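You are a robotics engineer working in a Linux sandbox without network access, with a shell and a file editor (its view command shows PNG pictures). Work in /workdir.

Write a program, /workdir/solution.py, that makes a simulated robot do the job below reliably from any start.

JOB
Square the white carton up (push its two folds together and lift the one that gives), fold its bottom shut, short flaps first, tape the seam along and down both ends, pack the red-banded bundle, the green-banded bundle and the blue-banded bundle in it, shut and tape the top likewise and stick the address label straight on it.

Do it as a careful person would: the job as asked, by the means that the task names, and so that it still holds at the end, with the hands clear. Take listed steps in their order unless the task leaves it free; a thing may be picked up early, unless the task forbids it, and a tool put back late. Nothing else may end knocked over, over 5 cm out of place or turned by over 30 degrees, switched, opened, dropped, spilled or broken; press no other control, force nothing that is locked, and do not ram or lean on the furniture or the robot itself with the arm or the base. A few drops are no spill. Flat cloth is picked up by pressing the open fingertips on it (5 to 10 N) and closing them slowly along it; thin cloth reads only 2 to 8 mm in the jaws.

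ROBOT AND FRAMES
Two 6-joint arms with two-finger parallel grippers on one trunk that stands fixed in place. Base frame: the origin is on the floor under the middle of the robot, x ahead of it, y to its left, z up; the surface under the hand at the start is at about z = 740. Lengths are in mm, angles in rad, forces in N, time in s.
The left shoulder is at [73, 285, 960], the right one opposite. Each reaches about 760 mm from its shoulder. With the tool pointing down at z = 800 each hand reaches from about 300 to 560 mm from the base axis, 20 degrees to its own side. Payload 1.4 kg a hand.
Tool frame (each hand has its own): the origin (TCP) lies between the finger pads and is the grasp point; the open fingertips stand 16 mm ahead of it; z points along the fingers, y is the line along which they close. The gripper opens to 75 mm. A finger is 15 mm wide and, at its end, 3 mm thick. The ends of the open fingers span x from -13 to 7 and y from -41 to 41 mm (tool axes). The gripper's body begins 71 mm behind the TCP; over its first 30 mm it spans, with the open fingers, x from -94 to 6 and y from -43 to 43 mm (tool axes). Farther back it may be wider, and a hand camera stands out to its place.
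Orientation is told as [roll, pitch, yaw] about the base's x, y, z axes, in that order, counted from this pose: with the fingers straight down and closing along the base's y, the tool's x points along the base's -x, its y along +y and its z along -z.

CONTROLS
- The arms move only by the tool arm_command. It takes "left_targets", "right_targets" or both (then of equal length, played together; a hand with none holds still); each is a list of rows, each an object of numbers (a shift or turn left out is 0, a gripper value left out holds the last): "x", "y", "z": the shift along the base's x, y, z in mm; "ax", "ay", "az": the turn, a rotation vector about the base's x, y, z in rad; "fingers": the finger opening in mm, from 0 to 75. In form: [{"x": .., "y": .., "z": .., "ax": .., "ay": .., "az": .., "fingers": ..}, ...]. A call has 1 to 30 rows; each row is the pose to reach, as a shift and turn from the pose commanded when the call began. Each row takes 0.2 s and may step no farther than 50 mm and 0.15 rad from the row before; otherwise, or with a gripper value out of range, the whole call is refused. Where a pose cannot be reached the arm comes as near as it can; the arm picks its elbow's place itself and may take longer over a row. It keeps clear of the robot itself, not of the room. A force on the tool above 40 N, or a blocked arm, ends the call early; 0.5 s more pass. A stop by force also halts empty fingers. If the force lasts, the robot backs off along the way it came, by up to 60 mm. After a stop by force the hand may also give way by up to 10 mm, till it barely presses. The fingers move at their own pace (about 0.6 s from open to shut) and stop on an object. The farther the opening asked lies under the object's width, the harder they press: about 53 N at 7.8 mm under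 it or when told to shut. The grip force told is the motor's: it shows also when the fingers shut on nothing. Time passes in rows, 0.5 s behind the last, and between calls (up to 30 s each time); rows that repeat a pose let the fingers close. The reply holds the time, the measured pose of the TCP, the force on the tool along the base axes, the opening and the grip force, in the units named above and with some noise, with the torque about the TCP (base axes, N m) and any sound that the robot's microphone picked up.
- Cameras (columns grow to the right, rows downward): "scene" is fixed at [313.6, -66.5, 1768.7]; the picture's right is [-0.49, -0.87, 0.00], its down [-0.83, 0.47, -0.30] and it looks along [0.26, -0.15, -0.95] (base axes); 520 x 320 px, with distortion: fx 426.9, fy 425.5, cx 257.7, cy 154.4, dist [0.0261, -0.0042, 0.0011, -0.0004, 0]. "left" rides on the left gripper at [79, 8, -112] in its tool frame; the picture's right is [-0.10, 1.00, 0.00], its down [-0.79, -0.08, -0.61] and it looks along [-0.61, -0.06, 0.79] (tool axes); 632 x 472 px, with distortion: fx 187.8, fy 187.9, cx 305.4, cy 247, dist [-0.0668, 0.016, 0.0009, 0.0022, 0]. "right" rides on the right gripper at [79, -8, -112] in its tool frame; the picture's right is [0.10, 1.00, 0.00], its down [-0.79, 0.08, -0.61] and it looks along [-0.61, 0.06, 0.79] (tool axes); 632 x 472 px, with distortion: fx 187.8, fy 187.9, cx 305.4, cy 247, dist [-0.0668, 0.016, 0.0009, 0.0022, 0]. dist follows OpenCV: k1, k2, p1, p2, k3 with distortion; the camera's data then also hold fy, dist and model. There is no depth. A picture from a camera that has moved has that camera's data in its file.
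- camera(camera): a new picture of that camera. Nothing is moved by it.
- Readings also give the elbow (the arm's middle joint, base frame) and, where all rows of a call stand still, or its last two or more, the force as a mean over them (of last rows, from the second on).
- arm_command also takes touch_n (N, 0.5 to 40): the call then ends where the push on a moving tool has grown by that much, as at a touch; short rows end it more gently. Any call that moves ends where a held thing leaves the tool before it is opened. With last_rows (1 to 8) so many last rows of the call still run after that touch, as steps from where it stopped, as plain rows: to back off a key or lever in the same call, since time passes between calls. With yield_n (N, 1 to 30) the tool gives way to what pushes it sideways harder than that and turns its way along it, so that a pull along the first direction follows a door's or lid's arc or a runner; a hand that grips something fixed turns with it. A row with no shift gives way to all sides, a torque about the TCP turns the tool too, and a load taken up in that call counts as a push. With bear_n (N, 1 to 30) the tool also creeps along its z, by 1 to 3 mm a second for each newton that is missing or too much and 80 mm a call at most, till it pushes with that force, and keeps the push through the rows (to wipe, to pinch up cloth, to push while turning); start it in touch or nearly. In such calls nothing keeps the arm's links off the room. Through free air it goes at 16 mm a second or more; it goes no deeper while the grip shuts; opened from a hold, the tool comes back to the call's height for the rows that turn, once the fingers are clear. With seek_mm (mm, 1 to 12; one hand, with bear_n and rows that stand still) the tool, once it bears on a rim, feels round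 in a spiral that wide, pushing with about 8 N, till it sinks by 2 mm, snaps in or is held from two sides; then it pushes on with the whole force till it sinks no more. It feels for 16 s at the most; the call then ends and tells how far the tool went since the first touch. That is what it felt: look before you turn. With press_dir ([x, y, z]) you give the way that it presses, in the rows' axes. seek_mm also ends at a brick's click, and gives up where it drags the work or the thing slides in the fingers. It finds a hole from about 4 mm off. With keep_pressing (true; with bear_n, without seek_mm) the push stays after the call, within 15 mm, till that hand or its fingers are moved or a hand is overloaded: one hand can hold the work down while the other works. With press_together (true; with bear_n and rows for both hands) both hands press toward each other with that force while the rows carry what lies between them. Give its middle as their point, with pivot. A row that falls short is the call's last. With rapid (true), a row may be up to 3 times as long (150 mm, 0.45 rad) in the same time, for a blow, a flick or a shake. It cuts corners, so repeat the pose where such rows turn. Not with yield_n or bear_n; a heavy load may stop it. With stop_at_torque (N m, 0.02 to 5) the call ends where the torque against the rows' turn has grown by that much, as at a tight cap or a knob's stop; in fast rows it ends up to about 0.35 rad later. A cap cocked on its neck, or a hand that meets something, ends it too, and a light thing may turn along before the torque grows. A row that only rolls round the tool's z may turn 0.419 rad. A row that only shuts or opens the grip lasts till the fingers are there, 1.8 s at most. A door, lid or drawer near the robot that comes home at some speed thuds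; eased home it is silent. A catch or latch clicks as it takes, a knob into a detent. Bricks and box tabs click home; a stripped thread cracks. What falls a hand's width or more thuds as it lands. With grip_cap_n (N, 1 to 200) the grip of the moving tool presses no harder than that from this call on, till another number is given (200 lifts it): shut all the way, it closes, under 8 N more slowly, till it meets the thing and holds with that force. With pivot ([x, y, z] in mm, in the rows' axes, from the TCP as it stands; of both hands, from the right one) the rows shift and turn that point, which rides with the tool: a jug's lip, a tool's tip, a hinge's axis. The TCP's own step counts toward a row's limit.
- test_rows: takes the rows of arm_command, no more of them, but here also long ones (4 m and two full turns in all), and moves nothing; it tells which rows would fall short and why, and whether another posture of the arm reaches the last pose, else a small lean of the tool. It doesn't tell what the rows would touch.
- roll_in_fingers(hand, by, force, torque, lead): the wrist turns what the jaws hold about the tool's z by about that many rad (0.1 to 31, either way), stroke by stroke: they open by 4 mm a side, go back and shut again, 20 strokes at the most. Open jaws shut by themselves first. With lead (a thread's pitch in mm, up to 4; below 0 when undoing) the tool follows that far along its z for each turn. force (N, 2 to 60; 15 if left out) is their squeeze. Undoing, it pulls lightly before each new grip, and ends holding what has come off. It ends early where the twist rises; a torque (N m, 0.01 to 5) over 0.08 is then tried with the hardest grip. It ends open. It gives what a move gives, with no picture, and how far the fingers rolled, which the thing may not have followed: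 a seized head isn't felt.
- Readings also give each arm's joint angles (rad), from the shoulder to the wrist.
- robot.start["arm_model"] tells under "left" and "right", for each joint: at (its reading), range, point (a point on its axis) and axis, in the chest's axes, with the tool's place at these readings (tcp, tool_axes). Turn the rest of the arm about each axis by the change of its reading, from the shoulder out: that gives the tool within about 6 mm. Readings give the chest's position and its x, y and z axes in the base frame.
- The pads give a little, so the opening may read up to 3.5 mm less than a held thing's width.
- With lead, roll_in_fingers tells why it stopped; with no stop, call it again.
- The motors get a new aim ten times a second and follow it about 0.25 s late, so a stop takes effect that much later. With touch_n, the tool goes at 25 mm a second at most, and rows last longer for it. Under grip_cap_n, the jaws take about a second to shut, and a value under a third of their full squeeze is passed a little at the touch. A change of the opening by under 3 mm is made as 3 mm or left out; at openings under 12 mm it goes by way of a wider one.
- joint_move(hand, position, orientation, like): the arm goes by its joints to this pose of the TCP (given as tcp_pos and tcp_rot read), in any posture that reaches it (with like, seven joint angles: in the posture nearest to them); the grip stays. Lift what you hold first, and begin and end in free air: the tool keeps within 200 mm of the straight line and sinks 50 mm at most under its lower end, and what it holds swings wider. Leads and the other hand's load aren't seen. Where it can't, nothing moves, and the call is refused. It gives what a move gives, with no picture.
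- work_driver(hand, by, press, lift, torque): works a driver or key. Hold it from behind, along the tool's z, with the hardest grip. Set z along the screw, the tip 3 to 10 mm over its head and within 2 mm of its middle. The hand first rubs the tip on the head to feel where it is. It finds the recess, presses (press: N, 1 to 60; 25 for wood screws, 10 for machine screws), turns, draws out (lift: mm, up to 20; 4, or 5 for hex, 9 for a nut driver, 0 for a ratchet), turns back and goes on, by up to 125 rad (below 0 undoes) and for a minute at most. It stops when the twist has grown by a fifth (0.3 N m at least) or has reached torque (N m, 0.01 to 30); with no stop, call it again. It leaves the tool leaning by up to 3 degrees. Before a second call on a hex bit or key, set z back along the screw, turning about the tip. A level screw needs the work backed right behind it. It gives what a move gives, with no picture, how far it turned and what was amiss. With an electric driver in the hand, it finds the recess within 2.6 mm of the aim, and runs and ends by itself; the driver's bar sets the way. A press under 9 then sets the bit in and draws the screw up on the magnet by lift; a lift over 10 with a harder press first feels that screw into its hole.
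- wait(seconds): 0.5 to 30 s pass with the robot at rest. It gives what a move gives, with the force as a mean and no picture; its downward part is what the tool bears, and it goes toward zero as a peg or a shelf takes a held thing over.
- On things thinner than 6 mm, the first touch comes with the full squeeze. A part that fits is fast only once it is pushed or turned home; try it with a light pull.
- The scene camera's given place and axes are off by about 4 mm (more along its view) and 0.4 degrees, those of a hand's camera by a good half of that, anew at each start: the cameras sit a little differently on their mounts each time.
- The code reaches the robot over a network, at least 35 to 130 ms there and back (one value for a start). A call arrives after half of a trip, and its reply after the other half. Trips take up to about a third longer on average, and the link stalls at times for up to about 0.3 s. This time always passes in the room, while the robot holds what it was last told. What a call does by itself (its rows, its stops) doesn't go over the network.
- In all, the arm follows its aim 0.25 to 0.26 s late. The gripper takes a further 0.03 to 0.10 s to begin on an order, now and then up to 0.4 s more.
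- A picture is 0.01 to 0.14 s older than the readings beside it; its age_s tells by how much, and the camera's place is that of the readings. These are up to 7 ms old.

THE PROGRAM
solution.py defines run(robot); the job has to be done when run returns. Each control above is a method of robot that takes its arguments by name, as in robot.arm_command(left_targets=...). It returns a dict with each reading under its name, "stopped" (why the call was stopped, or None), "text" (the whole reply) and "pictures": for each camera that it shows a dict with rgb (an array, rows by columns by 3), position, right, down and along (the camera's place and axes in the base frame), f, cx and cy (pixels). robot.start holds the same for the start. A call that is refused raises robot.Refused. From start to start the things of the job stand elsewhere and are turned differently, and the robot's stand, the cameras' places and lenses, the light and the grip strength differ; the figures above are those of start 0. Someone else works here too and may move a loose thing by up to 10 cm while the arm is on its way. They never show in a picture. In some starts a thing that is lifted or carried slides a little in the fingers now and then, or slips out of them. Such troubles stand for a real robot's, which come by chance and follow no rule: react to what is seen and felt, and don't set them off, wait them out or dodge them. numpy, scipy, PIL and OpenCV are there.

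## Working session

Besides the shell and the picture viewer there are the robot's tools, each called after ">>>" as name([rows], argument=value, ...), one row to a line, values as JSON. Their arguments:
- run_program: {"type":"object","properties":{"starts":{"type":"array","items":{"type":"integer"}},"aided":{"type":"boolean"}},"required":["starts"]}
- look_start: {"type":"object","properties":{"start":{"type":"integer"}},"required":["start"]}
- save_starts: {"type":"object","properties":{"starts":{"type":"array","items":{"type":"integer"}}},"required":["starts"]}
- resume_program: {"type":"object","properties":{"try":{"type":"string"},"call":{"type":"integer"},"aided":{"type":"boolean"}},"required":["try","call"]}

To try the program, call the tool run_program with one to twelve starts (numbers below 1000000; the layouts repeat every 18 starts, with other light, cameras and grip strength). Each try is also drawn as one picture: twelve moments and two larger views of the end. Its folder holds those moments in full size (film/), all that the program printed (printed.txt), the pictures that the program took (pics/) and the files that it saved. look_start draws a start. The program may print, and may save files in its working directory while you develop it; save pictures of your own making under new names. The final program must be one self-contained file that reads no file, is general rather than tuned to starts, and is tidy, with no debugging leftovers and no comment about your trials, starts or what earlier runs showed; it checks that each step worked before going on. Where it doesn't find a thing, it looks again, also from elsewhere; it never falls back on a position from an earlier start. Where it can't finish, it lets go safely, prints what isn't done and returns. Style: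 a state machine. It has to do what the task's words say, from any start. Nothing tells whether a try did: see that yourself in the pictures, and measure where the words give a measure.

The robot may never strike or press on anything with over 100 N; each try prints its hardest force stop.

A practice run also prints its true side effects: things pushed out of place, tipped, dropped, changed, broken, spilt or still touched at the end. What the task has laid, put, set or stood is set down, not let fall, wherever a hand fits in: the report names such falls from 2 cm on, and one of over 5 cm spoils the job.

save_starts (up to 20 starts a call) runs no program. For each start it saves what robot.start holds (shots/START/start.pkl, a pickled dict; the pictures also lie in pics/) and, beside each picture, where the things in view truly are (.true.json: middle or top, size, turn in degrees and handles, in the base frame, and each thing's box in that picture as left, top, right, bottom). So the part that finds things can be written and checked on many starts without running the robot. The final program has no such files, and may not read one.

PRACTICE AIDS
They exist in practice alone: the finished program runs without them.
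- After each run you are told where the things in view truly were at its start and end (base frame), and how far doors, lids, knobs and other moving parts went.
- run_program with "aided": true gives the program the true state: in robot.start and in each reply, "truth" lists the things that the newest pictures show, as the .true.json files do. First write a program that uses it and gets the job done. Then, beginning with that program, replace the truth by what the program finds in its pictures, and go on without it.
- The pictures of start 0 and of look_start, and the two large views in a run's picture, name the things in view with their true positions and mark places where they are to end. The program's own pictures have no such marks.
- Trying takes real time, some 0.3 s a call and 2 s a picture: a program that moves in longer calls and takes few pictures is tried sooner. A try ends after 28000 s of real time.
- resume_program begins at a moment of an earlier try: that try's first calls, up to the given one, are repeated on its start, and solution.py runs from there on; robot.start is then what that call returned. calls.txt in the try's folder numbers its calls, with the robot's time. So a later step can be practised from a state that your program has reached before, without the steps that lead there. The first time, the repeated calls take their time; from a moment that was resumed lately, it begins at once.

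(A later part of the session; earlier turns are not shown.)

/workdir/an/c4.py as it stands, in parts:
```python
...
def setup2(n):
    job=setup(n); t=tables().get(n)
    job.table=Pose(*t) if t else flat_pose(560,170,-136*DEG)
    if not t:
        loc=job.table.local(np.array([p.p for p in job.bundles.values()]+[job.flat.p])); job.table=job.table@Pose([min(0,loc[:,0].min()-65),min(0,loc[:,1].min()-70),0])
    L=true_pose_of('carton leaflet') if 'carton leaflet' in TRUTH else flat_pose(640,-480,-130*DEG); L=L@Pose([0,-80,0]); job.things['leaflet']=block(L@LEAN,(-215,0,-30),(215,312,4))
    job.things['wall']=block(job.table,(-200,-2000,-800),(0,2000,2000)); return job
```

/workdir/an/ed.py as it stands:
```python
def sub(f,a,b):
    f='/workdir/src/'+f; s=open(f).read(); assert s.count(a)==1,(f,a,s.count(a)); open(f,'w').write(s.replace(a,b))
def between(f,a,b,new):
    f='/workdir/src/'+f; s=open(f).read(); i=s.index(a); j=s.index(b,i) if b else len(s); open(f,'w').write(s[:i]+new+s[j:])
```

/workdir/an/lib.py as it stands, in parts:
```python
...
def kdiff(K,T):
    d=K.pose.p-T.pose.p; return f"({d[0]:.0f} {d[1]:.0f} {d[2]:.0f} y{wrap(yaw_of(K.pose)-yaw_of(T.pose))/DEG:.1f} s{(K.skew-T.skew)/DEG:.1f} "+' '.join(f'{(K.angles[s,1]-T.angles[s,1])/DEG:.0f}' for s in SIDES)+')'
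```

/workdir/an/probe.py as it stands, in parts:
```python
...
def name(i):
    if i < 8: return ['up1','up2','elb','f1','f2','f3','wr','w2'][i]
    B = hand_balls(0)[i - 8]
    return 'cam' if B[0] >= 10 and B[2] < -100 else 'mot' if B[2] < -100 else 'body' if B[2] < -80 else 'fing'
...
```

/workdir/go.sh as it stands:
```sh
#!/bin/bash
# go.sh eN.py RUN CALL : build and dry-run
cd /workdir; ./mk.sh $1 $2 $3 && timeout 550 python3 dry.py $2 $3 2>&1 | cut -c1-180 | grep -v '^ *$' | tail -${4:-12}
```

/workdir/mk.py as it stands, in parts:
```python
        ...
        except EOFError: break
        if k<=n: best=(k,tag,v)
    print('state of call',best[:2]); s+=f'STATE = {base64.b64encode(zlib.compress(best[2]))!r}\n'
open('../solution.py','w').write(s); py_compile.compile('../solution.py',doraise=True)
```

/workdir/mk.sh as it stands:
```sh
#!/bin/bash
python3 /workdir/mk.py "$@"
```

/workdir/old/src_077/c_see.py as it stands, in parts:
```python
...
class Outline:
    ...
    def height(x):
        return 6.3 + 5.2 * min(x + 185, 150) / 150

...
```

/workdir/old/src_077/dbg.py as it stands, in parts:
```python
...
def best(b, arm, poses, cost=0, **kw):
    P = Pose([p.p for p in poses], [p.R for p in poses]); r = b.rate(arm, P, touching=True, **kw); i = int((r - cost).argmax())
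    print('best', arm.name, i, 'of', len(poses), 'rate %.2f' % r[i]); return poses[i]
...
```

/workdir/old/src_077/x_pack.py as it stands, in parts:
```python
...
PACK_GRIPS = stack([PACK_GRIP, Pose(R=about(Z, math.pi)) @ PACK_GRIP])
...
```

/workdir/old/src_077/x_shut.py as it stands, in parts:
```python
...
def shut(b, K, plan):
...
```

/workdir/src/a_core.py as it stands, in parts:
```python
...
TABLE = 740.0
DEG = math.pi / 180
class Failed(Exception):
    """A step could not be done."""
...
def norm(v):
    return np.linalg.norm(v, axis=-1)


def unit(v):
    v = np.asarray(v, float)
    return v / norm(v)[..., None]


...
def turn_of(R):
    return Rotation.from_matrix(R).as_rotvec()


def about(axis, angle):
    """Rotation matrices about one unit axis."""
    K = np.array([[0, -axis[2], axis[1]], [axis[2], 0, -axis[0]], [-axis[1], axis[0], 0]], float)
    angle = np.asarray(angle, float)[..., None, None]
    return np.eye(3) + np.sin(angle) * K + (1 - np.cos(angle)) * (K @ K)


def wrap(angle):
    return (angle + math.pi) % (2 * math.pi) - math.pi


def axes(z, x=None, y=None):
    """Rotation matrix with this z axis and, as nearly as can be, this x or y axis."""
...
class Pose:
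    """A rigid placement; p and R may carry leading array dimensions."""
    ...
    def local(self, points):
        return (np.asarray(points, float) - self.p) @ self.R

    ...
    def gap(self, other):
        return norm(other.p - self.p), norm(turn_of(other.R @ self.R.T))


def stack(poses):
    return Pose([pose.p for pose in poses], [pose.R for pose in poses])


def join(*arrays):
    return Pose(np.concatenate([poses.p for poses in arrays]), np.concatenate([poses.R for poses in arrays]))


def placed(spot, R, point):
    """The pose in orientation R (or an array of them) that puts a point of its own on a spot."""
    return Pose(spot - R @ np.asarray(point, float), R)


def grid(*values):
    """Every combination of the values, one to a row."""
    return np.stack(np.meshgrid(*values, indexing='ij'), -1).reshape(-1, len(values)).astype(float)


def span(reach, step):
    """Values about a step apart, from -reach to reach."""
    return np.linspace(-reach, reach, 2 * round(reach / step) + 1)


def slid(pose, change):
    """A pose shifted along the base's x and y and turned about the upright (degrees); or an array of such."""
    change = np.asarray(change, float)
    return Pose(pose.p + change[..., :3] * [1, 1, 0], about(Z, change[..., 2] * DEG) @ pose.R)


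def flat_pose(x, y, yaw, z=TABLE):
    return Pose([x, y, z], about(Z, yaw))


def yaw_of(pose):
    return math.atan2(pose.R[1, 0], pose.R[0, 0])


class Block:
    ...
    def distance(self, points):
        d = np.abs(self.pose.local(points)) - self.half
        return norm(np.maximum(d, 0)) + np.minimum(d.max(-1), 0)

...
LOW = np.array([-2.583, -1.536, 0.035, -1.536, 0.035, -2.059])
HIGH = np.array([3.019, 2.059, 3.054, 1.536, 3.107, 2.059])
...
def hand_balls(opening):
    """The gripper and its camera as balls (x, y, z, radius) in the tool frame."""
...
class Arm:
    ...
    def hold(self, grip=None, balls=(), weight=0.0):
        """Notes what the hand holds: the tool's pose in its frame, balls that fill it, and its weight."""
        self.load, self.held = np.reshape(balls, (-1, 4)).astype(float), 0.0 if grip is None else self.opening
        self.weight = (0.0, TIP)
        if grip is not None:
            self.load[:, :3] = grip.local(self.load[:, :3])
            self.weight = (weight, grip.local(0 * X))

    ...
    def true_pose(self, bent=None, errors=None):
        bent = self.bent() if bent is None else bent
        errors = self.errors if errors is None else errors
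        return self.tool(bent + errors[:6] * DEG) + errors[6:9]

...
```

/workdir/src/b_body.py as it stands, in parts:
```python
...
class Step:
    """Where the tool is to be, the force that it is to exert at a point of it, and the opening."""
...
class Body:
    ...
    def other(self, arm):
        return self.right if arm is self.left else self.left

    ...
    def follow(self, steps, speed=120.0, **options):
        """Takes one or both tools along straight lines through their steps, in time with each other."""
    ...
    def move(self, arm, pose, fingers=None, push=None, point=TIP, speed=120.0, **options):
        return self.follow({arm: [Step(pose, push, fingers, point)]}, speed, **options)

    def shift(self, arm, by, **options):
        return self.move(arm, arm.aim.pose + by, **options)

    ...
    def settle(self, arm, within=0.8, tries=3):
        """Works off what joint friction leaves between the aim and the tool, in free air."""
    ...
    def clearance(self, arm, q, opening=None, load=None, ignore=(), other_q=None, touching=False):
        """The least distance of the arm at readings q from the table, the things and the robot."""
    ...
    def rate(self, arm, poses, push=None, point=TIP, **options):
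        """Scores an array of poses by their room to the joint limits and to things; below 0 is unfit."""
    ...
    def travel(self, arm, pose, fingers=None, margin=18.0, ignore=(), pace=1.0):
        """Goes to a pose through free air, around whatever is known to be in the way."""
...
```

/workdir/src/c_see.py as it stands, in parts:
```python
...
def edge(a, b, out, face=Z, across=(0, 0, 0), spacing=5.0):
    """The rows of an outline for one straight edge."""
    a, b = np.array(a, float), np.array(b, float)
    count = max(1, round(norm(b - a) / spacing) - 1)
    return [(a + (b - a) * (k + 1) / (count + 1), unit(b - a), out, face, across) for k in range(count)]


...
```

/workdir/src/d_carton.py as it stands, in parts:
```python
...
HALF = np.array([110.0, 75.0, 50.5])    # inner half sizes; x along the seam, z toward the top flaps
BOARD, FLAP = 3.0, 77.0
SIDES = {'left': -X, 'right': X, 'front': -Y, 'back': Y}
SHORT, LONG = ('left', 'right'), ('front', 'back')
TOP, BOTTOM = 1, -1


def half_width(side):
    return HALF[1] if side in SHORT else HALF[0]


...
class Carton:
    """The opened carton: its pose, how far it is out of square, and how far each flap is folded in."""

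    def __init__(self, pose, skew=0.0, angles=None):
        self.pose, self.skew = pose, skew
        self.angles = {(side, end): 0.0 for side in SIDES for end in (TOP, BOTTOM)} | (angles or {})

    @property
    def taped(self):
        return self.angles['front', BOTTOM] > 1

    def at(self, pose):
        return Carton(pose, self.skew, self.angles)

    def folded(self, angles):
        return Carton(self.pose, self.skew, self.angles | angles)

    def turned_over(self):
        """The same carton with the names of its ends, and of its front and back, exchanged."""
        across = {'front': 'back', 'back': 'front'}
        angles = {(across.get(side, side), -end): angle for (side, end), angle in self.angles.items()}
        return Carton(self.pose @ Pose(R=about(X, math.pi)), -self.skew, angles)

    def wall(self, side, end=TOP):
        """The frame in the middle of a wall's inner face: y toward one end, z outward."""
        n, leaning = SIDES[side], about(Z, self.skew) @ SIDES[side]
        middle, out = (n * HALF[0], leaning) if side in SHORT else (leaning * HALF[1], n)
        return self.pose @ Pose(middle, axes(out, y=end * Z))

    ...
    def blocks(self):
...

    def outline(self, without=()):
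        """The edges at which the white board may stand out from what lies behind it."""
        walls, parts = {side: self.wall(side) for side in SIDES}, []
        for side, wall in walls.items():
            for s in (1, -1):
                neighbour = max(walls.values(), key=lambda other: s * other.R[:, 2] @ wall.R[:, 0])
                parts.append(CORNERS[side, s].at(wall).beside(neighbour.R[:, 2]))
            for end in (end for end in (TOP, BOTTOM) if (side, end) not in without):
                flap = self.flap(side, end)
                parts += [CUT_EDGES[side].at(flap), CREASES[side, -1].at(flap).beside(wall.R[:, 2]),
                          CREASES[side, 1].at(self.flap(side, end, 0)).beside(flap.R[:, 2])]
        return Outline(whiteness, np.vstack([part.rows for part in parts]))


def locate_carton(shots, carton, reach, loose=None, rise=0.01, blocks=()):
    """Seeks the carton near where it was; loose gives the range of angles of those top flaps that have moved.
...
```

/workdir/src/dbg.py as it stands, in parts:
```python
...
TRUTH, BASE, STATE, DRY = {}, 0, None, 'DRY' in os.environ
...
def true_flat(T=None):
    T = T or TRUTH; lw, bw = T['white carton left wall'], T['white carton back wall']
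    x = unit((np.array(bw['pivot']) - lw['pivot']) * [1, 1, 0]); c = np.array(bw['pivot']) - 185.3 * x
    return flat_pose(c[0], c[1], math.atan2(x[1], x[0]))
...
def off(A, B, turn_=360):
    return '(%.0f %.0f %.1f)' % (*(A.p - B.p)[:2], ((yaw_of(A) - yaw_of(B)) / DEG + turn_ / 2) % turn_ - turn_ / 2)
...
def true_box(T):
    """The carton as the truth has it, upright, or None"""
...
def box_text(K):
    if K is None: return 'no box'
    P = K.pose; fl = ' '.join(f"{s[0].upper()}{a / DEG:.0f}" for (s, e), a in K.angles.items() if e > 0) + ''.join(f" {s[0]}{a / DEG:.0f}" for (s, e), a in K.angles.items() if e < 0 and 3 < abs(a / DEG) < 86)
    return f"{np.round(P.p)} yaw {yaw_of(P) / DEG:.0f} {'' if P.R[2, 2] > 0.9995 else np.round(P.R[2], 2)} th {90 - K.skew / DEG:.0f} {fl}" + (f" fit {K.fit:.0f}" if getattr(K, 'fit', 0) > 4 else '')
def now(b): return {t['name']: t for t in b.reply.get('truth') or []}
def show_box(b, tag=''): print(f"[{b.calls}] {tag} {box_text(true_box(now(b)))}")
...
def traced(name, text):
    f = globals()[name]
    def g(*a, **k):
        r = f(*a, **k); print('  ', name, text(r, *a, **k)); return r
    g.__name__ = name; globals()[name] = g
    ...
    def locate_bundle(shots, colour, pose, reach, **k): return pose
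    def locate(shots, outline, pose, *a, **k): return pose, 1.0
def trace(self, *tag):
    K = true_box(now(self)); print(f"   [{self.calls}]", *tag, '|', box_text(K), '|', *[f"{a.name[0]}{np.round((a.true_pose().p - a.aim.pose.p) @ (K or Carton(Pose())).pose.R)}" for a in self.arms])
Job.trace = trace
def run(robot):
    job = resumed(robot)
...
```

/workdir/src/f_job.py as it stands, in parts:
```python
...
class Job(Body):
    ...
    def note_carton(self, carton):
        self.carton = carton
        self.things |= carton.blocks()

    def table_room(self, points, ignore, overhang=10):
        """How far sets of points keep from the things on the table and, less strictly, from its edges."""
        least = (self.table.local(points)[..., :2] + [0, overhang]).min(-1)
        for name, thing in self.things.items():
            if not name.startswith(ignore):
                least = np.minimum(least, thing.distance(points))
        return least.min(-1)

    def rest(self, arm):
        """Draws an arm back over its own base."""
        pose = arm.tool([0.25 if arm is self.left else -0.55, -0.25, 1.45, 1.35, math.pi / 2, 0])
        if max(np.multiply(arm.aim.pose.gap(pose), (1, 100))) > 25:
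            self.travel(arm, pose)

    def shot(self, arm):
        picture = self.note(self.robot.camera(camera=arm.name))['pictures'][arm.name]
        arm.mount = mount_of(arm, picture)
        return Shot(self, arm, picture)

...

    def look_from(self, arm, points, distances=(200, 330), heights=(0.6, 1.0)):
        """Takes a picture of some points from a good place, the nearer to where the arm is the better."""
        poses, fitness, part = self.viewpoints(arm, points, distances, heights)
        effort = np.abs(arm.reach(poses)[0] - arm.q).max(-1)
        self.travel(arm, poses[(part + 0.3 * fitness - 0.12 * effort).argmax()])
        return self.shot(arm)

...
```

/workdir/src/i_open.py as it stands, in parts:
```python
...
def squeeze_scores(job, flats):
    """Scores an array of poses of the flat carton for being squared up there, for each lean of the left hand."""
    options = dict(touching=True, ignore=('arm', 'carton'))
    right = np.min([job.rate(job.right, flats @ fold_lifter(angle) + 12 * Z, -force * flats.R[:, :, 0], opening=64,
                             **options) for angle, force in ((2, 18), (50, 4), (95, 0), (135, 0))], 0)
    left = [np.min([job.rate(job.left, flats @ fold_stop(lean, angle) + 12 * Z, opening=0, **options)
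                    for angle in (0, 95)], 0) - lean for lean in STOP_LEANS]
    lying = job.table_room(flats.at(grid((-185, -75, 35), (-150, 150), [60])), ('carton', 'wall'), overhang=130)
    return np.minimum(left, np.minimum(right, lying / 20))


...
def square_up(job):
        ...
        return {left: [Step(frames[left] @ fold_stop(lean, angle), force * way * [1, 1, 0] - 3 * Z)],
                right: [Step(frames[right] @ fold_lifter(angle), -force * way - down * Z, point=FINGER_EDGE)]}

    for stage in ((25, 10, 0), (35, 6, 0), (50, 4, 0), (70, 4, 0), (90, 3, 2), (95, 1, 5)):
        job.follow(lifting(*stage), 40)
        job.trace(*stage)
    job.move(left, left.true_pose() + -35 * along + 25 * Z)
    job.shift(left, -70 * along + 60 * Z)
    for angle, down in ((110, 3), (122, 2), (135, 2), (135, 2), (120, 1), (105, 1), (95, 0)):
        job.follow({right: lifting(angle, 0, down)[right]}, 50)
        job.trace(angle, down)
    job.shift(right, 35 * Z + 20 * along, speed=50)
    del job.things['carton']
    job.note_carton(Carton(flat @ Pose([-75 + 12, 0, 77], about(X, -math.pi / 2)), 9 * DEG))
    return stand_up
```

```bash
cd /workdir && cat > src/j_stand.py <<'EOF'


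# ---------------------------------------------------------------- standing the carton up

def carton_corners(carton):
    return np.vstack([carton.flap(side, end).at(grid((-half_width(side), half_width(side)), (0, FLAP), [0]))
                      for side, end in carton.angles])


def sight_carton(job, shots, reach, loose=None, rise=0.01):
    """The carton as it shows in pictures, or None. What is noted of it keeps its height."""
    others = [thing for name, thing in job.things.items() if not name.startswith(('carton', 'wall'))]
    found, part = locate_carton(shots, job.carton, reach, loose, rise, others)
    if part < 0.45:
        return None
    job.note_carton(found.at(found.pose + (job.carton.pose.p - found.pose.p) * Z))
    return found


def find_carton(job, arm, loose=None):
    """Looks for the carton from above, and then from elsewhere and farther around."""
    shots = []
    for reach in (45, 130, 130):
        shots.append(job.look_from(arm, carton_corners(job.carton), (270, 400), (0.55, 1), afresh=bool(shots)))
        if sight_carton(job, shots[::-1], reach, loose):
            return job.carton
    raise Failed('the carton is not to be seen')


def glance(job, arm, loose=None):
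    """The carton as an arm sees it from where it stands, so that the arm's errors there drop out."""
    before = job.carton
    found = sight_carton(job, [job.shot(arm)], 24, loose, 4) or before
    if np.max(np.divide(before.pose.gap(found.pose), (28, 0.2))) > 1:
        raise Failed('the carton is not where it was')
    return found


def pinches(carton, flaps):
    """Tool poses, in the carton's frame, that take one of these flaps by an edge."""
    poses = []
    for side, end in flaps:
        width, flap = half_width(side) - 3, carton.at(Pose()).flap(side, end)
        spots = [(s * (width - 18), FLAP - 10, -Y) for s in span(1, 1 / 3)]
        spots += [(s * (width - 10), r, -s * X) for s in (1, -1) for r in (45, 60)]
        poses += [flap @ placed([x, y, BOARD / 2], about(Z, span(72, 8) * DEG) @ axes(inward, y=s * Z), [-3, 0, 4])
                  for x, y, inward in spots for s in (1, -1)]
    return join(*poses)


def hand_room(carton, poses, opening, ignore=()):
    """How far the hand keeps from the carton at each of the tool poses."""
    balls = hand_balls(opening)
    centres = poses.at(balls[:, :3])
    return np.min([(part.distance(centres) - balls[:, 3]).min(-1) for name, part in carton.blocks().items()
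                   if not name.startswith(ignore)], 0)


def plan_carry(job, flaps, goals, worth):
    """The arm, the pinch and the goal that serve best to carry the carton, and their score."""
    carton, options = job.carton, []
    grips = pinches(carton, flaps)
    room = hand_room(carton.at(Pose()), grips, 24) / 8
    for arm in job.arms:
        ease = dict(opening=24, touching=True, ignore=('arm', 'carton'))
        first = np.minimum(job.rate(arm, carton.pose @ grips, **ease), room)
        first = np.minimum(first, arm.reach(carton.pose @ grips @ Pose(-40 * Z))[1] / 0.1)
        among = np.argsort(-first)[:80]
        ends = goals[:, None] @ grips[among]
        last = np.minimum(np.minimum(arm.reach(ends)[1], arm.reach(ends + 40 * Z)[1]) / 0.25, 1)
        score = np.minimum(last, first[among])
        score = np.where(score > 0.25, score + 0.2 * (last + first[among]) + worth[:, None], -9)
        i, j = np.unravel_index(np.argsort(-score, axis=None)[:80], score.shape)
        score = np.where(job.rate(arm, ends[i, j], **ease) > 0.4, score[i, j], -9)
        options.append((score.max(), arm, grips[among[j[score.argmax()]]], goals[i[score.argmax()]]))
    return max(options, key=lambda option: option[0])


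def carry_carton(job, arm, grip, goal):
    """Takes the carton by a flap and sets it down at a goal."""
    back = Pose(-40 * Z)
    job.rest(job.other(arm))
    job.travel(arm, job.carton.pose @ grip @ back, 30)
    pose = glance(job, arm).pose @ grip
    job.move(arm, pose @ back)
    job.settle(arm, 1.5)
    job.move(arm, pose, speed=50)
    if not 1 < job.grip(arm, 0) < 5:
        job.move(arm, pose @ back, 30)
        raise Failed("the carton's flap was not gripped")
    carton = job.carton
    job.forget('carton')
    arm.hold(grip, carton.at(Pose()).balls(), 0.9)
    job.shift(arm, 30 * Z, speed=60)
    job.travel(arm, goal @ grip + 30 * Z, pace=0.7)
    job.move(arm, goal @ grip, speed=40)
    job.grip(arm, 30)
    carton = carton.at(goal)
    job.note_carton(carton.turned_over() if goal.R[2, 2] < 0 else carton)
    job.move(arm, goal @ grip @ back, speed=60)


def stand_up(job):
    """Stands the carton on its top flaps, so that its bottom is up."""
    job.rest(job.left)
    if abs(find_carton(job, job.right).skew) > 25 * DEG:
        raise Failed('the carton has not stayed open')
    work = work_place(job, ON_FLAPS)
    changes = grid(span(60, 30), span(60, 30), np.arange(0, 100, 8))
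    goals = slid(work, changes)
    room = job.table_room(goals.at(grid((-113, 0, 113), (-78, 0, 78), [-120])), ('carton',), 35)
    score, arm, grip, goal = plan_carry(job, [(side, BOTTOM) for side in SIDES], goals @ Pose(R=about(X, math.pi)),
                                        np.minimum(room / 15, 1) - np.abs(changes) @ [0.002, 0.002, 0.004] - 1)
    if score < -2:
        raise Failed('the carton cannot be stood up')
    carry_carton(job, arm, grip, goal)
    return line_up


def line_up(job):
    """Sets the standing carton where both hands can work at its top."""
    carton = find_carton(job, job.right)
    work = work_place(job, carton.pose.p[2])
    if work_scores(job, stack([carton.pose]))[0] > min(0.5, 0.7 * work_scores(job, stack([work]))[0]):
        return fold_short
    score, arm, grip, goal = plan_carry(job, [(side, TOP) for side in SIDES], stack([work]), np.zeros(1))
    if score < -2:
        raise Failed('the carton cannot be set in place')
    carry_carton(job, arm, grip, goal)
    return line_up
EOF
cat > src/k_shut.py <<'EOF'


# ---------------------------------------------------------------- folding the flaps shut

HEEL_TIP, HEEL_WAY = np.array([-12.0, 0, 15]), unit([81.0, 0, 80])      # the ridge behind the shut fingers
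PADDLE = np.array([-40, 65.0, -58])                                     # on the broad back of an open finger
SHORT_STROKE = [(0, 18, 3), (0, 18, 6.5), (12, 17, 7.5), (25, 15, 8), (40, 12, 7.5), (55, 8, 7), (70, 3, 6.5),
                (85, -4, 6.5), (96, -8, 6.5)]                           # flap's angle, heel's slope, force
LONG_STROKE = [(0, 12, 3), (0, 12, 7), (12, 12, 9), (25, 10, 9.5), (40, 8, 9), (55, 5, 8), (70, 2, 7.5),
               (82, 0, 8), (90, 0, 9)]                                  # flap's angle, paddle's roll, force


def heel_step(spot, way, slope, back, push, yaw=0, roll=0):
    """The heel on a spot, some way back from the fingertips, which point along a way and rise by a slope."""
    ahead = about(Z, yaw * DEG) @ way * math.cos(slope * DEG) + Z * math.sin(slope * DEG)
    R = axes(ahead, x=Z) @ about(Z, roll * DEG) @ axes(HEEL_WAY, x=X).T
    point = HEEL_TIP - back * HEEL_WAY - Y * np.sign(R[2, 1]) * (3 + 0.22 * back) * min(1, abs(roll) / 15)
    return Step(placed(spot, R, point), push, 0, point)


def short_stroke(carton, side, yaw=0, roll=0, shift=0):
    """The heel bears on the free edge of a short flap, and slides it in and down."""
    way = -carton.wall(side).R[:, 2]
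    return [heel_step(carton.flap(side, TOP, angle * DEG).at([shift, FLAP, BOARD]) - 8 * Z, way, slope, 35,
                      force * (0.15 * way - Z), yaw, roll) for angle, slope, force in SHORT_STROKE]


def long_step(carton, side, angle, roll, force):
    """The left paddle bears on the left end of a long flap's free edge."""
    along, inward = carton.pose.R[:, 0], -carton.wall(side).R[:, 2]
    R = axes(along - 0.14 * Z, y=-Z) @ about(Z, -SIDES[side][1] * roll * DEG)
    spot = carton.flap(side, TOP, angle * DEG).at([0, FLAP, BOARD]) - 90 * along
    return Step(placed(spot, R, PADDLE), force * (0.12 * inward - Z), 75, PADDLE)


def bridge_step(carton, height, force, back=0):
    """The right heel across the free edges of both short flaps."""
    return heel_step(carton.lid.at([back - 5, 26, height]), -carton.pose.R[:, 0], 0, 59, -force * Z, 0, -8)


def latch_step(carton, height, force):
    """The right fingertips on the folded front flap."""
    return heel_step(carton.lid.at([65, -32, height]), -carton.pose.R[:, 0], -14, 0, -force * Z, 0, -8)


def bear(job, arm, steps, extra=0.0):
    """Goes through steps that press down, harder where the tool lags behind and less hard where it runs ahead."""
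    for k, step in enumerate(steps):
        job.follow({arm: [Step(step.pose, step.push - extra * Z, step.fingers, step.point)]}, 60)
        job.trace(k, round(extra, 1))
        if k > 2:
            extra = np.clip(extra + 0.1 * lag(arm)[2], -3, 3)
    return extra


def lag(arm):
    return arm.true_pose().at(arm.aim.point) - arm.aim.pose.at(arm.aim.point)


def hover(job, arm, pose, fingers, loose=None):
    """Brings a hand to a pose that is given by a function of the carton, and gives the carton as seen from there."""
    job.travel(arm, pose(job.carton), fingers)
    carton = glance(job, arm, loose)
    job.move(arm, pose(carton))
    job.settle(arm, 1.5)
    return carton


def fold_short(job):
    """Breaks the creases of the short flaps, so that they stay half folded."""
    carton = find_carton(job, job.right, {side: (-20, 80) for side in SHORT}) if job.carton.angles['left', TOP] > 0.3 else job.carton
    side = next((side for side in SHORT if carton.angles[side, TOP] < 36 * DEG), None)
    if not side:
        return fold_long
    arm, options = job.left if side == 'left' else job.right, grid(span(30, 10), span(45, 15), span(25, 25))
    poses = stack([stack([step.pose for step in short_stroke(carton, side, *one)[1::2]]) for one in options])
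    score = np.minimum(job.rate(arm, poses, opening=0, ignore=('arm', 'carton')),
                       hand_room(carton, poses, 0, ('carton ' + side,)) / 15).min(1)
    chosen = options[(score - np.abs(options) @ [1 / 200, 1 / 300, 1 / 300]).argmax()]
    job.rest(job.other(arm))
    carton = hover(job, arm, lambda seen: short_stroke(seen, side, *chosen)[0].pose + 28 * Z, 0)
    steps = short_stroke(carton, side, *chosen)
    bear(job, arm, steps)
    job.follow({arm: [Step(steps[-2].pose), Step(steps[4].pose + 25 * Z)]}, 80)
    job.note_carton(job.carton.folded({(side, TOP): 50 * DEG}))
    job.rest(job.left)
    return fold_short


def fold_long(job):
    """Holds the short flaps down and folds the long ones over them; the left hand stays to keep all shut."""
    left, right = job.arms
    carton = hover(job, right, lambda seen: bridge_step(seen, 85, 0).pose, 0)
    bear(job, right, [bridge_step(carton, height, force) for height, force in ((45, 1), (30, 5), (15, 8), (0, 12))])
    if lag(right)[2] > 10:
        raise Failed('the short flaps do not go down')
    job.note_carton(job.carton.folded({(side, TOP): math.pi / 2 for side in SHORT}))
    seen = hover(job, left, lambda seen: long_step(seen, 'front', *LONG_STROKE[0]).pose + 25 * Z, 75)
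    steps = [long_step(seen, 'front', *stage) for stage in LONG_STROKE]
    extra = bear(job, left, steps[:4] + [long_step(seen, 'front', 32, 9, 9.3)])
    job.follow({right: [bridge_step(carton, 8, 0), Step(bridge_step(carton, 45, 0, 25).pose),
                        Step(bridge_step(carton, 110, 0, 90).pose)]}, 80)
    job.trace('off')
    bear(job, left, steps[4:], extra)
    job.note_carton(job.carton.folded({('front', TOP): math.pi / 2}))
    carton = hover(job, right, lambda seen: latch_step(seen, 30, 0).pose, 0)
    bear(job, right, [latch_step(carton, 4, force) for force in (3, 11)])
    steps = [long_step(seen, 'back', *stage) for stage in LONG_STROKE + [(90, 0, 12)]]
    job.follow({left: [Step(left.true_pose()), Step(left.true_pose() + 100 * Z), Step(steps[0].pose + 25 * Z)]}, 100)
    seen = glance(job, left)
    steps = [long_step(seen, 'back', *stage) for stage in LONG_STROKE + [(90, 0, 12)]]
    job.move(left, steps[0].pose + 25 * Z)
    job.settle(left, 1.5)
    bear(job, left, steps)
    job.follow({right: [latch_step(carton, height, 0) for height in (4, 50)]}, 80)
    job.note_carton(job.carton.folded({('back', TOP): math.pi / 2}))
    job.trace('shut')
    return take_gun
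EOF
cat > src/l_tape.py <<'EOF'


# ---------------------------------------------------------------- taping

ROLLER = np.array([108.0, -59, 0])
GUN_BALLS = np.array([(*about(Z, k * 60 * DEG) @ (26 * X), 30) for k in range(6)]
                     + [(110, -62, z, 13) for z in (-16, 0, 16)] + [(70, -35, z, 18) for z in (-12, 12)]
                     + [(x, -24, 0, 16) for x in range(-70, -181, -22)])
TAPE_TRACK = [(140, -45, 85), (131, 22, 85), (25, 15, 82), (-104, 15, 18), (-133, 20, 10), (-126, -63, 0),
              (-126, -63, 45), (-160, -63, 40)]     # the roller's x and z in the lid's frame, the handle's rise


def gun_grip(x=-86, tilt=0, roll=0):
    """A grip of the gun's handle from its upper side, with the camera toward the hub."""
    return Pose([x, -24, 0], about(X, roll * DEG) @ about(Y, -tilt * DEG) @ axes(-Z, x=X)) @ Pose(4 * Z)


def gun_pose(x, z, rise):
    """The gun in the lid's frame, its handle leading to the left."""
    return placed([x, 0, z], about(Y, rise * DEG) @ about(X, math.pi / 2), ROLLER)


def held_balls(grip, balls):
    return np.column_stack([grip.local(balls[:, :3]), balls[:, 3]])


def work_scores(job, poses):
    """Scores an array of poses of the standing carton for having its top shut and taped there."""
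    carton, grip, ignore = Carton(Pose()), gun_grip(tilt=-10), ('arm', 'carton')
    jobs = [(job.right, [carton.lid @ gun_pose(*mark) @ grip for mark in TAPE_TRACK], 22, held_balls(grip, GUN_BALLS)),
            (job.left, [long_step(carton, side, angle, roll, 0).pose + 20 * Z * (angle == 0)
                        for side in LONG for angle, roll in ((0, 12), (90, 0))], 75, np.zeros((0, 4))),
            (job.right, [bridge_step(carton, 85, 0).pose, bridge_step(carton, 0, 0).pose,
                         latch_step(carton, 4, 0).pose], 0, np.zeros((0, 4)))]
    scores = [job.rate(arm, poses[:, None] @ stack(keys), opening=opening, load=load, ignore=ignore).min(1)
              for arm, keys, opening, load in jobs]
    foot = poses.at(grid((-113, 0, 113), (-78, 0, 78), [0])) * [1, 1, 0] + (TABLE + 30) * Z
    return np.min(scores + [job.table_room(foot, ('carton',), 45) / 25], 0)


def work_place(job, height):
    """The best pose for the standing carton, with room for its being set down a little off."""
    xs, ys, yaws = range(380, 521, 14), range(-230, -49, 15), range(-104, -71, 4)
    poses = slid(Pose(height * Z), grid(xs, ys, yaws))
    score = np.clip(work_scores(job, poses), -0.5, 1).reshape(len(xs), len(ys), -1)
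    return poses[(uniform_filter(score, 3, mode='constant') + 0.3 * score).argmax()]


def take_gun(job):
    return None
EOF
python3 - <<'EOF'
exec(open('/workdir/an/ed.py').read())
sub('d_carton.py','''    def at(self, pose):''','''    @property
    def lid(self):
        """The frame in the middle of the opening at its top, under the long flaps when they are shut."""
        return self.pose @ Pose(HALF[2] * Z)

    def at(self, pose):''')
sub('d_carton.py','''    def outline(self, without=()):''','''    def balls(self):
        spots = [part.pose.at(grid(span(part.half[0] - 4, 40), span(part.half[1] - 4, 40), [0]))
                 for part in self.blocks().values()]
        return np.insert(np.vstack(spots), 3, 5, 1)

    def outline(self, without=()):''')
sub('d_carton.py',"TOP, BOTTOM = 1, -1\n","TOP, BOTTOM = 1, -1\nON_FLAPS, ON_BOTTOM = TABLE + HALF[2] + FLAP, TABLE + HALF[2] + BOARD    # the height of its middle as it stands\n")
sub('f_job.py','''    def table_room(''','''    def forget(self, name):
        self.things = {other: thing for other, thing in self.things.items() if not other.startswith(name)}

    def table_room(''')
sub('f_job.py',"heights=(0.6, 1.0)):","heights=(0.6, 1.0), afresh=False):")
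sub('f_job.py','''the nearer to where the arm is the better."""''','''near to where the arm is or (afresh) unlike it."""''')
sub('f_job.py',"- 0.12 * effort)","- (-0.1 if afresh else 0.12) * effort)")
sub('i_open.py',"((110, 3), (122, 2), (135, 2), (135, 2), (120, 1), (105, 1), (95, 0))","((110, 3), (125, 2), (143, 2), (143, 2), (125, 1), (108, 1), (97, 0))")
sub('i_open.py',"[-75 + 12, 0, 77], about(X, -math.pi / 2)), 9 * DEG)","[-66, 0, 77], about(X, -math.pi / 2)), 5 * DEG)")
sub('i_open.py',"(95, 0), (135, 0))]","(95, 0), (143, 0))]")
sub('dbg.py',"    def locate(shots, outline, pose, *a, **k): return pose, 1.0","    def locate(shots, outline, pose, *a, **k): return pose, 1.0\n    def locate_carton(shots, carton, *a, **k): return carton, 1.0")
sub('dbg.py',"def now(b):",'''def kdiff(K, T):
    if T is None: return '?'
    d = K.pose.p - T.pose.p
    return f"({d[0]:.0f} {d[1]:.0f} {d[2]:.0f} y{wrap(yaw_of(K.pose) - yaw_of(T.pose)) / DEG:.1f} s{(K.skew - T.skew) / DEG:.0f} " + ' '.join(f'{(K.angles[s, 1] - T.angles[s, 1]) / DEG:.0f}' for s in SIDES) + ')'
def now(b):''')
between('dbg.py',"def trace(self","Job.trace",'''def trace(self, *tag):
    K = true_box(now(self)); R = (K or Carton(Pose())).pose.R
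    print(f"   [{self.calls}]", *tag, '|', box_text(K), '|', *[a.name[0] + ','.join(f'{v:.0f}' for v in lag(a) @ R) for a in self.arms])
''')
EOF
cat > src/e2.py <<'EOF'
PATIENCE = 1
traced('carry_bundle', lambda r, job, arm, c, g, h, goal: (arm.name, c, round(norm(turn_of(g.R @ h.R.T)) / DEG), goal.p, TRUTH[c + '-banded bundle']['centre']))
traced('find_flat_again', lambda r, job, *a: (r.p, round(yaw_of(r) / DEG), off(r, true_flat())))
traced('locate_carton', lambda r, shots, *a: (shots[0].call, shots[0].arm.name[0], kdiff(r[0], true_box(shots[0].truth)), round(float(r[1]), 2), box_text(true_box(shots[0].truth))))
traced('plan_carry', lambda r, *a: (round(float(r[0]), 2), r[1].name, r[2].p.round(), r[3].p.round(), round(yaw_of(r[3]) / DEG)))
def main(job):
    work(job, globals()[FIRST] if STATE else survey)
EOF
python3 - <<'EOF'
s=open('/workdir/mk.py').read()
s=s.replace("print('state of call',best[:2]);","print('state of call',best[:2]); s+=f'FIRST = {best[1]!r}\\n';")
s=s.replace("if k<=n: best","if k<=n and tag!='end': best")
open('/workdir/mk.py','w').write(s)
EOF
cat > an/c8.py <<'EOF'
exec(open('/workdir/an/c4.py').read())
for n in (0,1,2,6,8,9,17):
    job=setup2(n); job.forget('bundle'); job.forget('carton'); out=''; t=time.time()
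    for h in (ON_FLAPS,ON_BOTTOM):
        P=work_place(job,h); out+=f' {P.p[:2]} {yaw_of(P)/DEG:.0f} {work_scores(job,stack([P]))[0]:.2f}'
    print(n,out,round(time.time()-t,1))
print(gun_pose(0,0,30).R.round(2))
EOF
python3 an/c8.py
```

```text
0  [ 464. -185.] -84 1.00 [ 506. -170.] -80 0.69 1.7
1  [ 478. -125.] -84 1.00 [ 506. -125.] -80 0.71 1.7
2  [ 408. -185.] -92 1.00 [ 506. -170.] -80 0.69 1.7
6  [ 450. -200.] -84 1.00 [ 478. -200.] -80 0.39 1.7
8  [ 408. -215.] -92 1.00 [ 492. -170.] -76 0.32 1.7
9  [ 478. -125.] -84 1.00 [ 506. -125.] -80 0.71 1.7
17  [ 464. -185.] -84 1.00 [ 506. -155.] -80 0.69 1.7
[[ 0.87  0.5   0.  ]
 [ 0.    0.   -1.  ]
 [-0.5   0.87  0.  ]]
```

```bash
cd /workdir && cat > an/c8.py <<'EOF'
exec(open('/workdir/an/c4.py').read())
job=setup2(1); job.forget('bundle'); job.forget('carton'); K=Carton(Pose())
for x,y,yaw in ((450,-140,-86),(470,-130,-82),(440,-190,-85)):
  P=flat_pose(x,y,yaw*DEG,ON_BOTTOM)
  for tilt in (10,0,-10,-20,-30):
    g=gun_grip(tilt=tilt); T=P@stack([K.lid@gun_pose(*m)@g for m in TAPE_TRACK]); q,room=job.right.reach(T)
    print(x,y,tilt,'room',room.round(2),'cl',job.clearance(job.right,q,22,held_balls(g,GUN_BALLS),('arm',)).round(), 'j',np.argmin(np.minimum(q-LOW,HIGH-q),1))
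  print(job.rate(job.left,P@stack([long_step(K, side, angle, roll, 0).pose + 20 * Z * (angle == 0) for side in LONG for angle, roll in ((0, 12), (90, 0))]),opening=75,ignore=('arm',)).round(1),job.rate(job.right,P@stack([bridge_step(K, 85, 0).pose, bridge_step(K, 0, 0).pose,latch_step(K, 4, 0).pose]),opening=0,ignore=('arm',)).round(1))
EOF
python3 an/c8.py; cat old/x/x_pack.py | cut -c1-260 | head -60
```

```text
450 -140 10 room [0.45 0.65 0.7  0.28 0.24 0.14 0.39 0.33] cl [ 44. 111. 104. 103.  84.   1.  24.  24.] j [2 2 2 4 4 4 4 4]
450 -140 0 room [0.32 0.49 0.54 0.45 0.41 0.41 0.5  0.45] cl [ 44. 111. 104.  90.  69.  11.  24.  24.] j [2 2 2 4 4 4 4 4]
450 -140 -10 room [0.02 0.36 0.4  0.45 0.57 0.45 0.2  0.32] cl [ 44. 106. 104.  75.  59.  13.  24.  24.] j [3 2 3 3 3 3 3 3]
450 -140 -20 room [-0.45  0.02 -0.04  0.29  0.43  0.34 -0.05  0.08] cl [44. 90. 88. 65. 54. 15. 24. 24.] j [3 3 3 3 3 3 3 3]
450 -140 -30 room [-0.83 -0.42 -0.45  0.17  0.32  0.25 -0.25 -0.1 ] cl [44. 70. 69. 59. 53. 21. 24. 24.] j [3 3 3 3 3 3 3 3]
[1. 1. 1. 1.] [1. 1. 1.]
470 -130 10 room [0.56 0.74 0.76 0.35 0.3  0.23 0.46 0.4 ] cl [ 44. 111. 104. 103.  80.   0.  24.  24.] j [2 2 2 4 4 4 4 4]
470 -130 0 room [0.44 0.59 0.61 0.52 0.48 0.48 0.54 0.52] cl [ 44. 111. 104.  89.  66.  12.  24.  24.] j [2 2 2 4 4 4 3 4]
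470 -130 -10 room [0.05 0.44 0.4  0.45 0.55 0.43 0.22 0.33] cl [ 44. 105. 104.  76.  58.  11.  24.  24.] j [3 3 3 3 3 3 3 3]
470 -130 -20 room [-0.37  0.02 -0.01  0.3   0.42  0.33 -0.03  0.09] cl [44. 90. 89. 67. 55. 15. 24. 24.] j [3 3 3 3 3 3 3 3]
470 -130 -30 room [-0.72 -0.37 -0.39  0.17  0.32  0.24 -0.22 -0.09] cl [44. 72. 71. 62. 55. 22. 24. 24.] j [3 3 3 3 3 3 3 3]
[1. 1. 1. 1.] [1. 1. 1.]
440 -190 10 room [0.45 0.64 0.61 0.31 0.26 0.26 0.43 0.36] cl [ 44. 111. 104. 103.  74.   9.  24.  24.] j [2 2 2 4 4 4 4 4]
440 -190 0 room [0.32 0.48 0.45 0.48 0.44 0.34 0.41 0.48] cl [ 44. 111. 104.  82.  59.   4.  24.  24.] j [2 2 2 4 4 3 3 3]
440 -190 -10 room [0.   0.36 0.32 0.3  0.38 0.22 0.06 0.16] cl [ 44. 106. 104.  66.  49.   3.  24.  24.] j [3 2 2 3 3 3 3 3]
440 -190 -20 room [-0.48 -0.   -0.02  0.14  0.26  0.13 -0.2  -0.08] cl [44. 90. 87. 55. 44.  5. 24. 24.] j [3 3 3 3 3 3 3 3]
440 -190 -30 room [-0.86 -0.46 -0.47  0.01  0.15  0.04 -0.41 -0.27] cl [44. 68. 67. 49. 42. 12. 23. 21.] j [3 3 3 3 3 3 3 3]
[1. 1. 1. 1.] [1. 1. 1.]
BUNDLE = np.array([98.0, 55.0, 34.0])
BUNDLE_BALLS = np.array([(x, y, z, 9) for x in (-40, -13, 13, 40) for y in (-18.5, 18.5) for z in (9, 25)], float)
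COLOURS = ('red', 'green', 'blue')
def bundle_grips():
    """Tool poses in a bundle's frame, with the jaws across it."""
    turns = about(Y, np.arange(-45, 46, 7.5) * DEG) @ READ_UPRIGHT
    turns = np.concatenate([turns, about(Z, math.pi) @ turns])
    return stack([Pose([s, 0, 23], R) for R in turns for s in (0, -20, 20)])
GRIPS = bundle_grips()
def true_bundle(c):
    t = TRUTH[f'{c}-banded bundle']; return flat_pose(*t['centre'][:2], t['yaw'] * DEG, t['centre'][2] - 17)
def pick_scores(b, arm, name, B, ignore=(), GRIPS=GRIPS):
    P = B @ GRIPS; ignore = ('arm', name) + ignore
    r = np.minimum(b.rate(arm, P, opening=68, touching=True, ignore=ignore), b.rate(arm, P + 45 * Z, opening=68, touching=True, ignore=ignore))
    return r - np.abs(GRIPS.p[:, 0]) / 200
PACK_GRIP = Pose([12, 0, 23], about(Y, 20 * DEG) @ READ_UPRIGHT)
PACK_GRIPS = stack([PACK_GRIP, Pose(R=about(Z, math.pi)) @ PACK_GRIP])
def packing_path(K, place):
    """Tool poses that take a bundle down into the carton: to its far end, its near end, or on top of those two."""
    t = K.pose.R[:, 0] * np.sign(K.pose.R[1, 0]); F = Pose(K.pose.p - 44.5 * Z, axes(Z, x=t)); end = (1, -1, 1)[place]
    stages = [(30, 186, 16), (32, 150, 11), (40, 100, 7)] + [[(50, 45, 6), (54, 3, 6)], [(50, 50, 6), (50, 3, 6)], [(34, 65, 6), (30, 37, 6)]][place]
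    return stack([F @ Pose([end * s, -10, h], about(X, -roll * DEG)) @ PACK_GRIPS[int(end > 0)] for s, h, roll in stages])
FOOT = np.array([(x, y, 17) for x in (-49, -16, 16, 49) for y in (-27.5, 27.5)] + [(-49, 0, 17), (49, 0, 17)])
def put_bundle(b, c, B): b.things['bundle ' + c] = block(B, (-49, -27.5, 0), (49, 27.5, 34))
def floor_room(b, T, points, ignore):
    least = T.local(points)[..., :2].min(-1) + 10
    for n, t in b.things.items():
        if not n.startswith(ignore): least = np.minimum(least, t.distance(points))
    return least.min(-1)
def grasp(b, arm, c, B, g):
    P = B @ g; b.travel(arm, P + 45 * Z, 70); b.settle(arm); snap(b, arm, 'pre' + c); b.move(arm, P, speed=60); b.settle(arm, 2); o = b.grip(arm, 0); b.things.pop('bundle ' + c)
    arm.load = np.c_[g.local(BUNDLE_BALLS[:, :3]), BUNDLE_BALLS[:, 3]]; b.shift(arm, 45 * Z, speed=80); print('grasp', c, o, arm.opening, TRUTH[c + '-banded bundle']['centre'], np.round((arm.true_pose() @ g.inverse()).at(17 * Z)))
def release(b, arm, opening):
    b.follow({arm: [Step(arm.aim.pose + -2 * Z, -1.5 * Z)]}, 30); b.grip(arm, opening); arm.load = np.zeros((0, 4))
def spots_on(b, T, ignore):
    P = stack([flat_pose(x, y, a * DEG) for x in range(250, 701, 25) for y in range(-450, 251, 25) for a in range(-90, 90, 30)])
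    room = floor_room(b, T, P.at(FOOT), ignore); return P[room > 15], room[room > 15]
def packable(b, P):
    return np.minimum(*[np.clip(b.right.reach(P[:, None] @ PACK_GRIPS + h * Z)[1] / 0.25, -3, 1) for h in (0, 60)]).max(1)
def slide_grips(spots, height, opening):
    """Tool poses with both fingertips on a level top, or with the shut tips, lying on their side, for the reach."""
    turns = (about(Z, np.arange(0, 360, 15) * DEG)[:, None] @ np.concatenate([about(Y, np.array([0, -15, -30, -42]) * DEG) @ READ_UPRIGHT, about(Y, -62 * DEG) @ about(Z, np.array([-80, 80]) * DEG) @ READ_UPRIGHT])).reshape(-1, 3, 3)
    G = stack([Pose([x, y, height] - R @ [6 * -np.sign(R[2, 0]) * (abs(R[2, 0]) > 0.1), 0, 16], R) for x, y in spots for R in turns])
    return G, np.where(np.abs(G.R[:, 2, 1]) < 0.1, opening, 0)
SLIDES = slide_grips([(0, 0), (-25, 0), (25, 0)], 34, 30)
def slide(b, arm, path, g, opening, force):
    b.travel(arm, path[0] @ g + 25 * Z, opening); b.settle(arm); b.move(arm, path[0] @ g, push=-3 * Z, speed=40)
    pull = 0.3 * force * unit(path[-1].p - path[0].p + 1e-6)
    b.follow({arm: [Step(P @ g, -force * Z + pull * (0 < k)) for k, P in enumerate(path)] + [Step(path[-1] @ g), Step(path[-1] @ g + 40 * Z)]}, 60)
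def move_bundle(b, T, c, B, P, value, check):
    """Brings a bundle to the free place of most worth that passes the check, carrying or sliding it."""
    name = 'bundle ' + c; P, value = P[value > 0], value[value > 0]; opts = []; kw = dict(touching=True, ignore=('arm', name))
    P, value = Pose(np.vstack([P.p, P.p]), np.vstack([P.R, P.R @ about(Z, math.pi)])), np.r_[value, value]
    near = (norm(P.p - B.p) < 200) & (np.abs(P.p[:, 2] - B.p[2]) < 10) & (P.R[:, :, 0] @ B.R[:, 0] > 0.2)
    for i in np.flatnonzero(near): near[i] = (floor_room(b, T, stack([B.toward(P[i], u) for u in np.linspace(0.15, 1, 8)]).at(FOOT), (name,)) > np.linspace(-6, 6, 8)).all()
    for arm in b.arms:
        for carry, G, r0, allowed in ((True, GRIPS, pick_scores(b, arm, name, B), value > 0), (False, SLIDES[0], b.rate(arm, B @ SLIDES[0], opening=30, **kw) - 0.4 * (SLIDES[1] == 0), near)):
            ok, among = np.flatnonzero(r0 > 0.1), np.flatnonzero(allowed)
            if not len(ok) or not len(among): continue
            r = np.minimum(np.minimum(arm.reach(P[among][:, None] @ G[ok])[1] / 0.2, 1), r0[ok])
```

```bash
cd /workdir && sed -n 75,98p old/x/x_pack.py | cut -c1-250 | tail -14; cat > src/n_pack.py <<'EOF'


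# ---------------------------------------------------------------- packing

FLOOR = Pose((2 * BOARD - HALF[2]) * Z, about(Z, math.pi))      # in the carton's frame, x to its left


def packing_path(place):
    """A bundle's poses on its way into the carton: to the left end, to the right end, or on top of those two."""
    stages = [(30, 186, 16), (32, 150, 11), (40, 100, 7)]
    stages += [[(50, 45, 6), (54, 3, 6)], [(50, 50, 6), (50, 3, 6)], [(34, 65, 6), (30, 37, 6)]][place]
    return stack([FLOOR @ Pose([(1, -1, 1)[place] * x, -10, z], about(X, -roll * DEG)) for x, z, roll in stages])


def packing_grip(place):
    return PACK_GRIPS[int(place != 1)]
EOF
python3 - <<'EOF'
exec(open('/workdir/an/ed.py').read())
sub('l_tape.py',"gun_grip(tilt=-10)","gun_grip(tilt=-3)")
sub('l_tape.py',"    scores = [job.rate(arm, poses[:, None]","""    if poses.p[0, 2] < ON_FLAPS - 30:
        jobs.append((job.right, [packing_path(place)[k] @ packing_grip(place) for place in range(3) for k in (0, -1)],
                     60, np.zeros((0, 4))))
    scores = [job.rate(arm, poses[:, None]""")
EOF
cat > an/c8.py <<'EOF'
exec(open('/workdir/an/c4.py').read())
for n in (0,1,2,6,8,9,17):
    job=setup2(n); job.forget('bundle'); job.forget('carton'); out=''; t=time.time()
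    for h in (ON_FLAPS,ON_BOTTOM):
        P=work_place(job,h); out+=f' {P.p[:2]} {yaw_of(P)/DEG:.0f} {work_scores(job,stack([P]))[0]:.2f}'
    print(n,out,round(time.time()-t,1))
EOF
python3 an/c8.py; ./go.sh e2.py 083_start6 153 90 | grep -v '^   \[' | cut -c1-120
```

```text
            if moved: MEMO[k] = moved; todo.remove(k); break
        else:
            for k in todo:
                P, room = spots_on(b, T, ('bundle ' + k,)); near = norm(P.p - MEMO[k].p) < 200; P, room = P[near], room[near]
                value = np.max([np.clip(a.reach(P[:, None] @ GRIPS)[1] / 0.2, 0, 1).sum(1) for a in b.arms], 0) / 20 + np.minimum(room, 40) / 100 - 0.4
                moved = move_bundle(b, T, k, MEMO[k], P, np.minimum(value, 1), lambda P: max(pick_scores(b, a, 'bundle ' + k, P).max() for a in b.arms) > 0.5)
                if moved: MEMO[k] = moved; break
            else: raise Failed('stuck')
def pack(b, T, K, c, place):
    R = b.right; name = 'bundle ' + c; B = MEMO[c] if DRY else true_bundle(c); r = pick_scores(b, R, name, B, (), PACK_GRIPS); path = packing_path(K, place)
    print('pack', c, r, b.rate(R, path, opening=60, ignore=('arm', 'carton')), hand_room(K, path, 70)); rest(b, b.left); grasp(b, R, c, B, PACK_GRIPS[r.argmax()])
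    b.travel(R, path[0] + 6 * Z, margin=10); b.settle(R); snap(b, R, 'over' + c); K = show_box(b); K.pose = level(K.pose); path = packing_path(K, place)
    for n in range(1, 5): b.move(R, path[n], speed=60); show_box(b, n); brief(b, R)
    release(b, R, 70); snap(b, R, 'in' + c); b.follow({R: [Step(path[n]) for n in (3, 2, 1, 0)]}, 80); snap(b, R, 'out' + c); K = show_box(b); t = TRUTH[c + '-banded bundle']; print(K.pose.local(t['centre']), t['yaw'], t['tilt']); K.pose = level(K.po
0  [ 464. -185.] -84 1.00 [ 478. -185.] -84 0.72 1.9
1  [ 478. -125.] -84 1.00 [ 506. -140.] -80 0.72 1.9
2  [ 408. -185.] -92 1.00 [ 436. -200.] -92 0.72 1.9
6  [ 408. -215.] -92 1.00 [ 422. -215.] -92 0.72 1.9
8  [ 394. -215.] -92 0.97 [ 422. -215.] -92 0.72 1.9
9  [ 450. -140.] -88 1.00 [ 506. -140.] -80 0.72 1.9
17  [ 464. -185.] -84 1.00 [ 478. -185.] -84 0.72 1.9
state of call (153, 'stand_up')
[153] -> stand_up t=272 real=0
   locate_carton (156, 'r', '(-3 8 -0 y0.5 s-1 0 0 0 -0)', 1.0, '[ 321. -165.  817.] yaw -95 [-0. -1.  0.] th 80 L0 R-0 
   plan_carry (-9.0, 'left', array([-101.,  -65., -110.]), array([ 348., -275.,  868.]), -92)
stand_up: the carton cannot be stood up
[156] -> stand_up t=272 real=1
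   locate_carton (158, 'r', '(-3 8 -0 y0.5 s-1 0 0 0 -0)', 1.0, '[ 321. -165.  817.] yaw -95 [-0. -1.  0.] th 80 L0 R-0 
   plan_carry (-9.0, 'left', array([-101.,  -65., -110.]), array([ 348., -275.,  868.]), -92)
stand_up: the carton cannot be stood up
end 158
```

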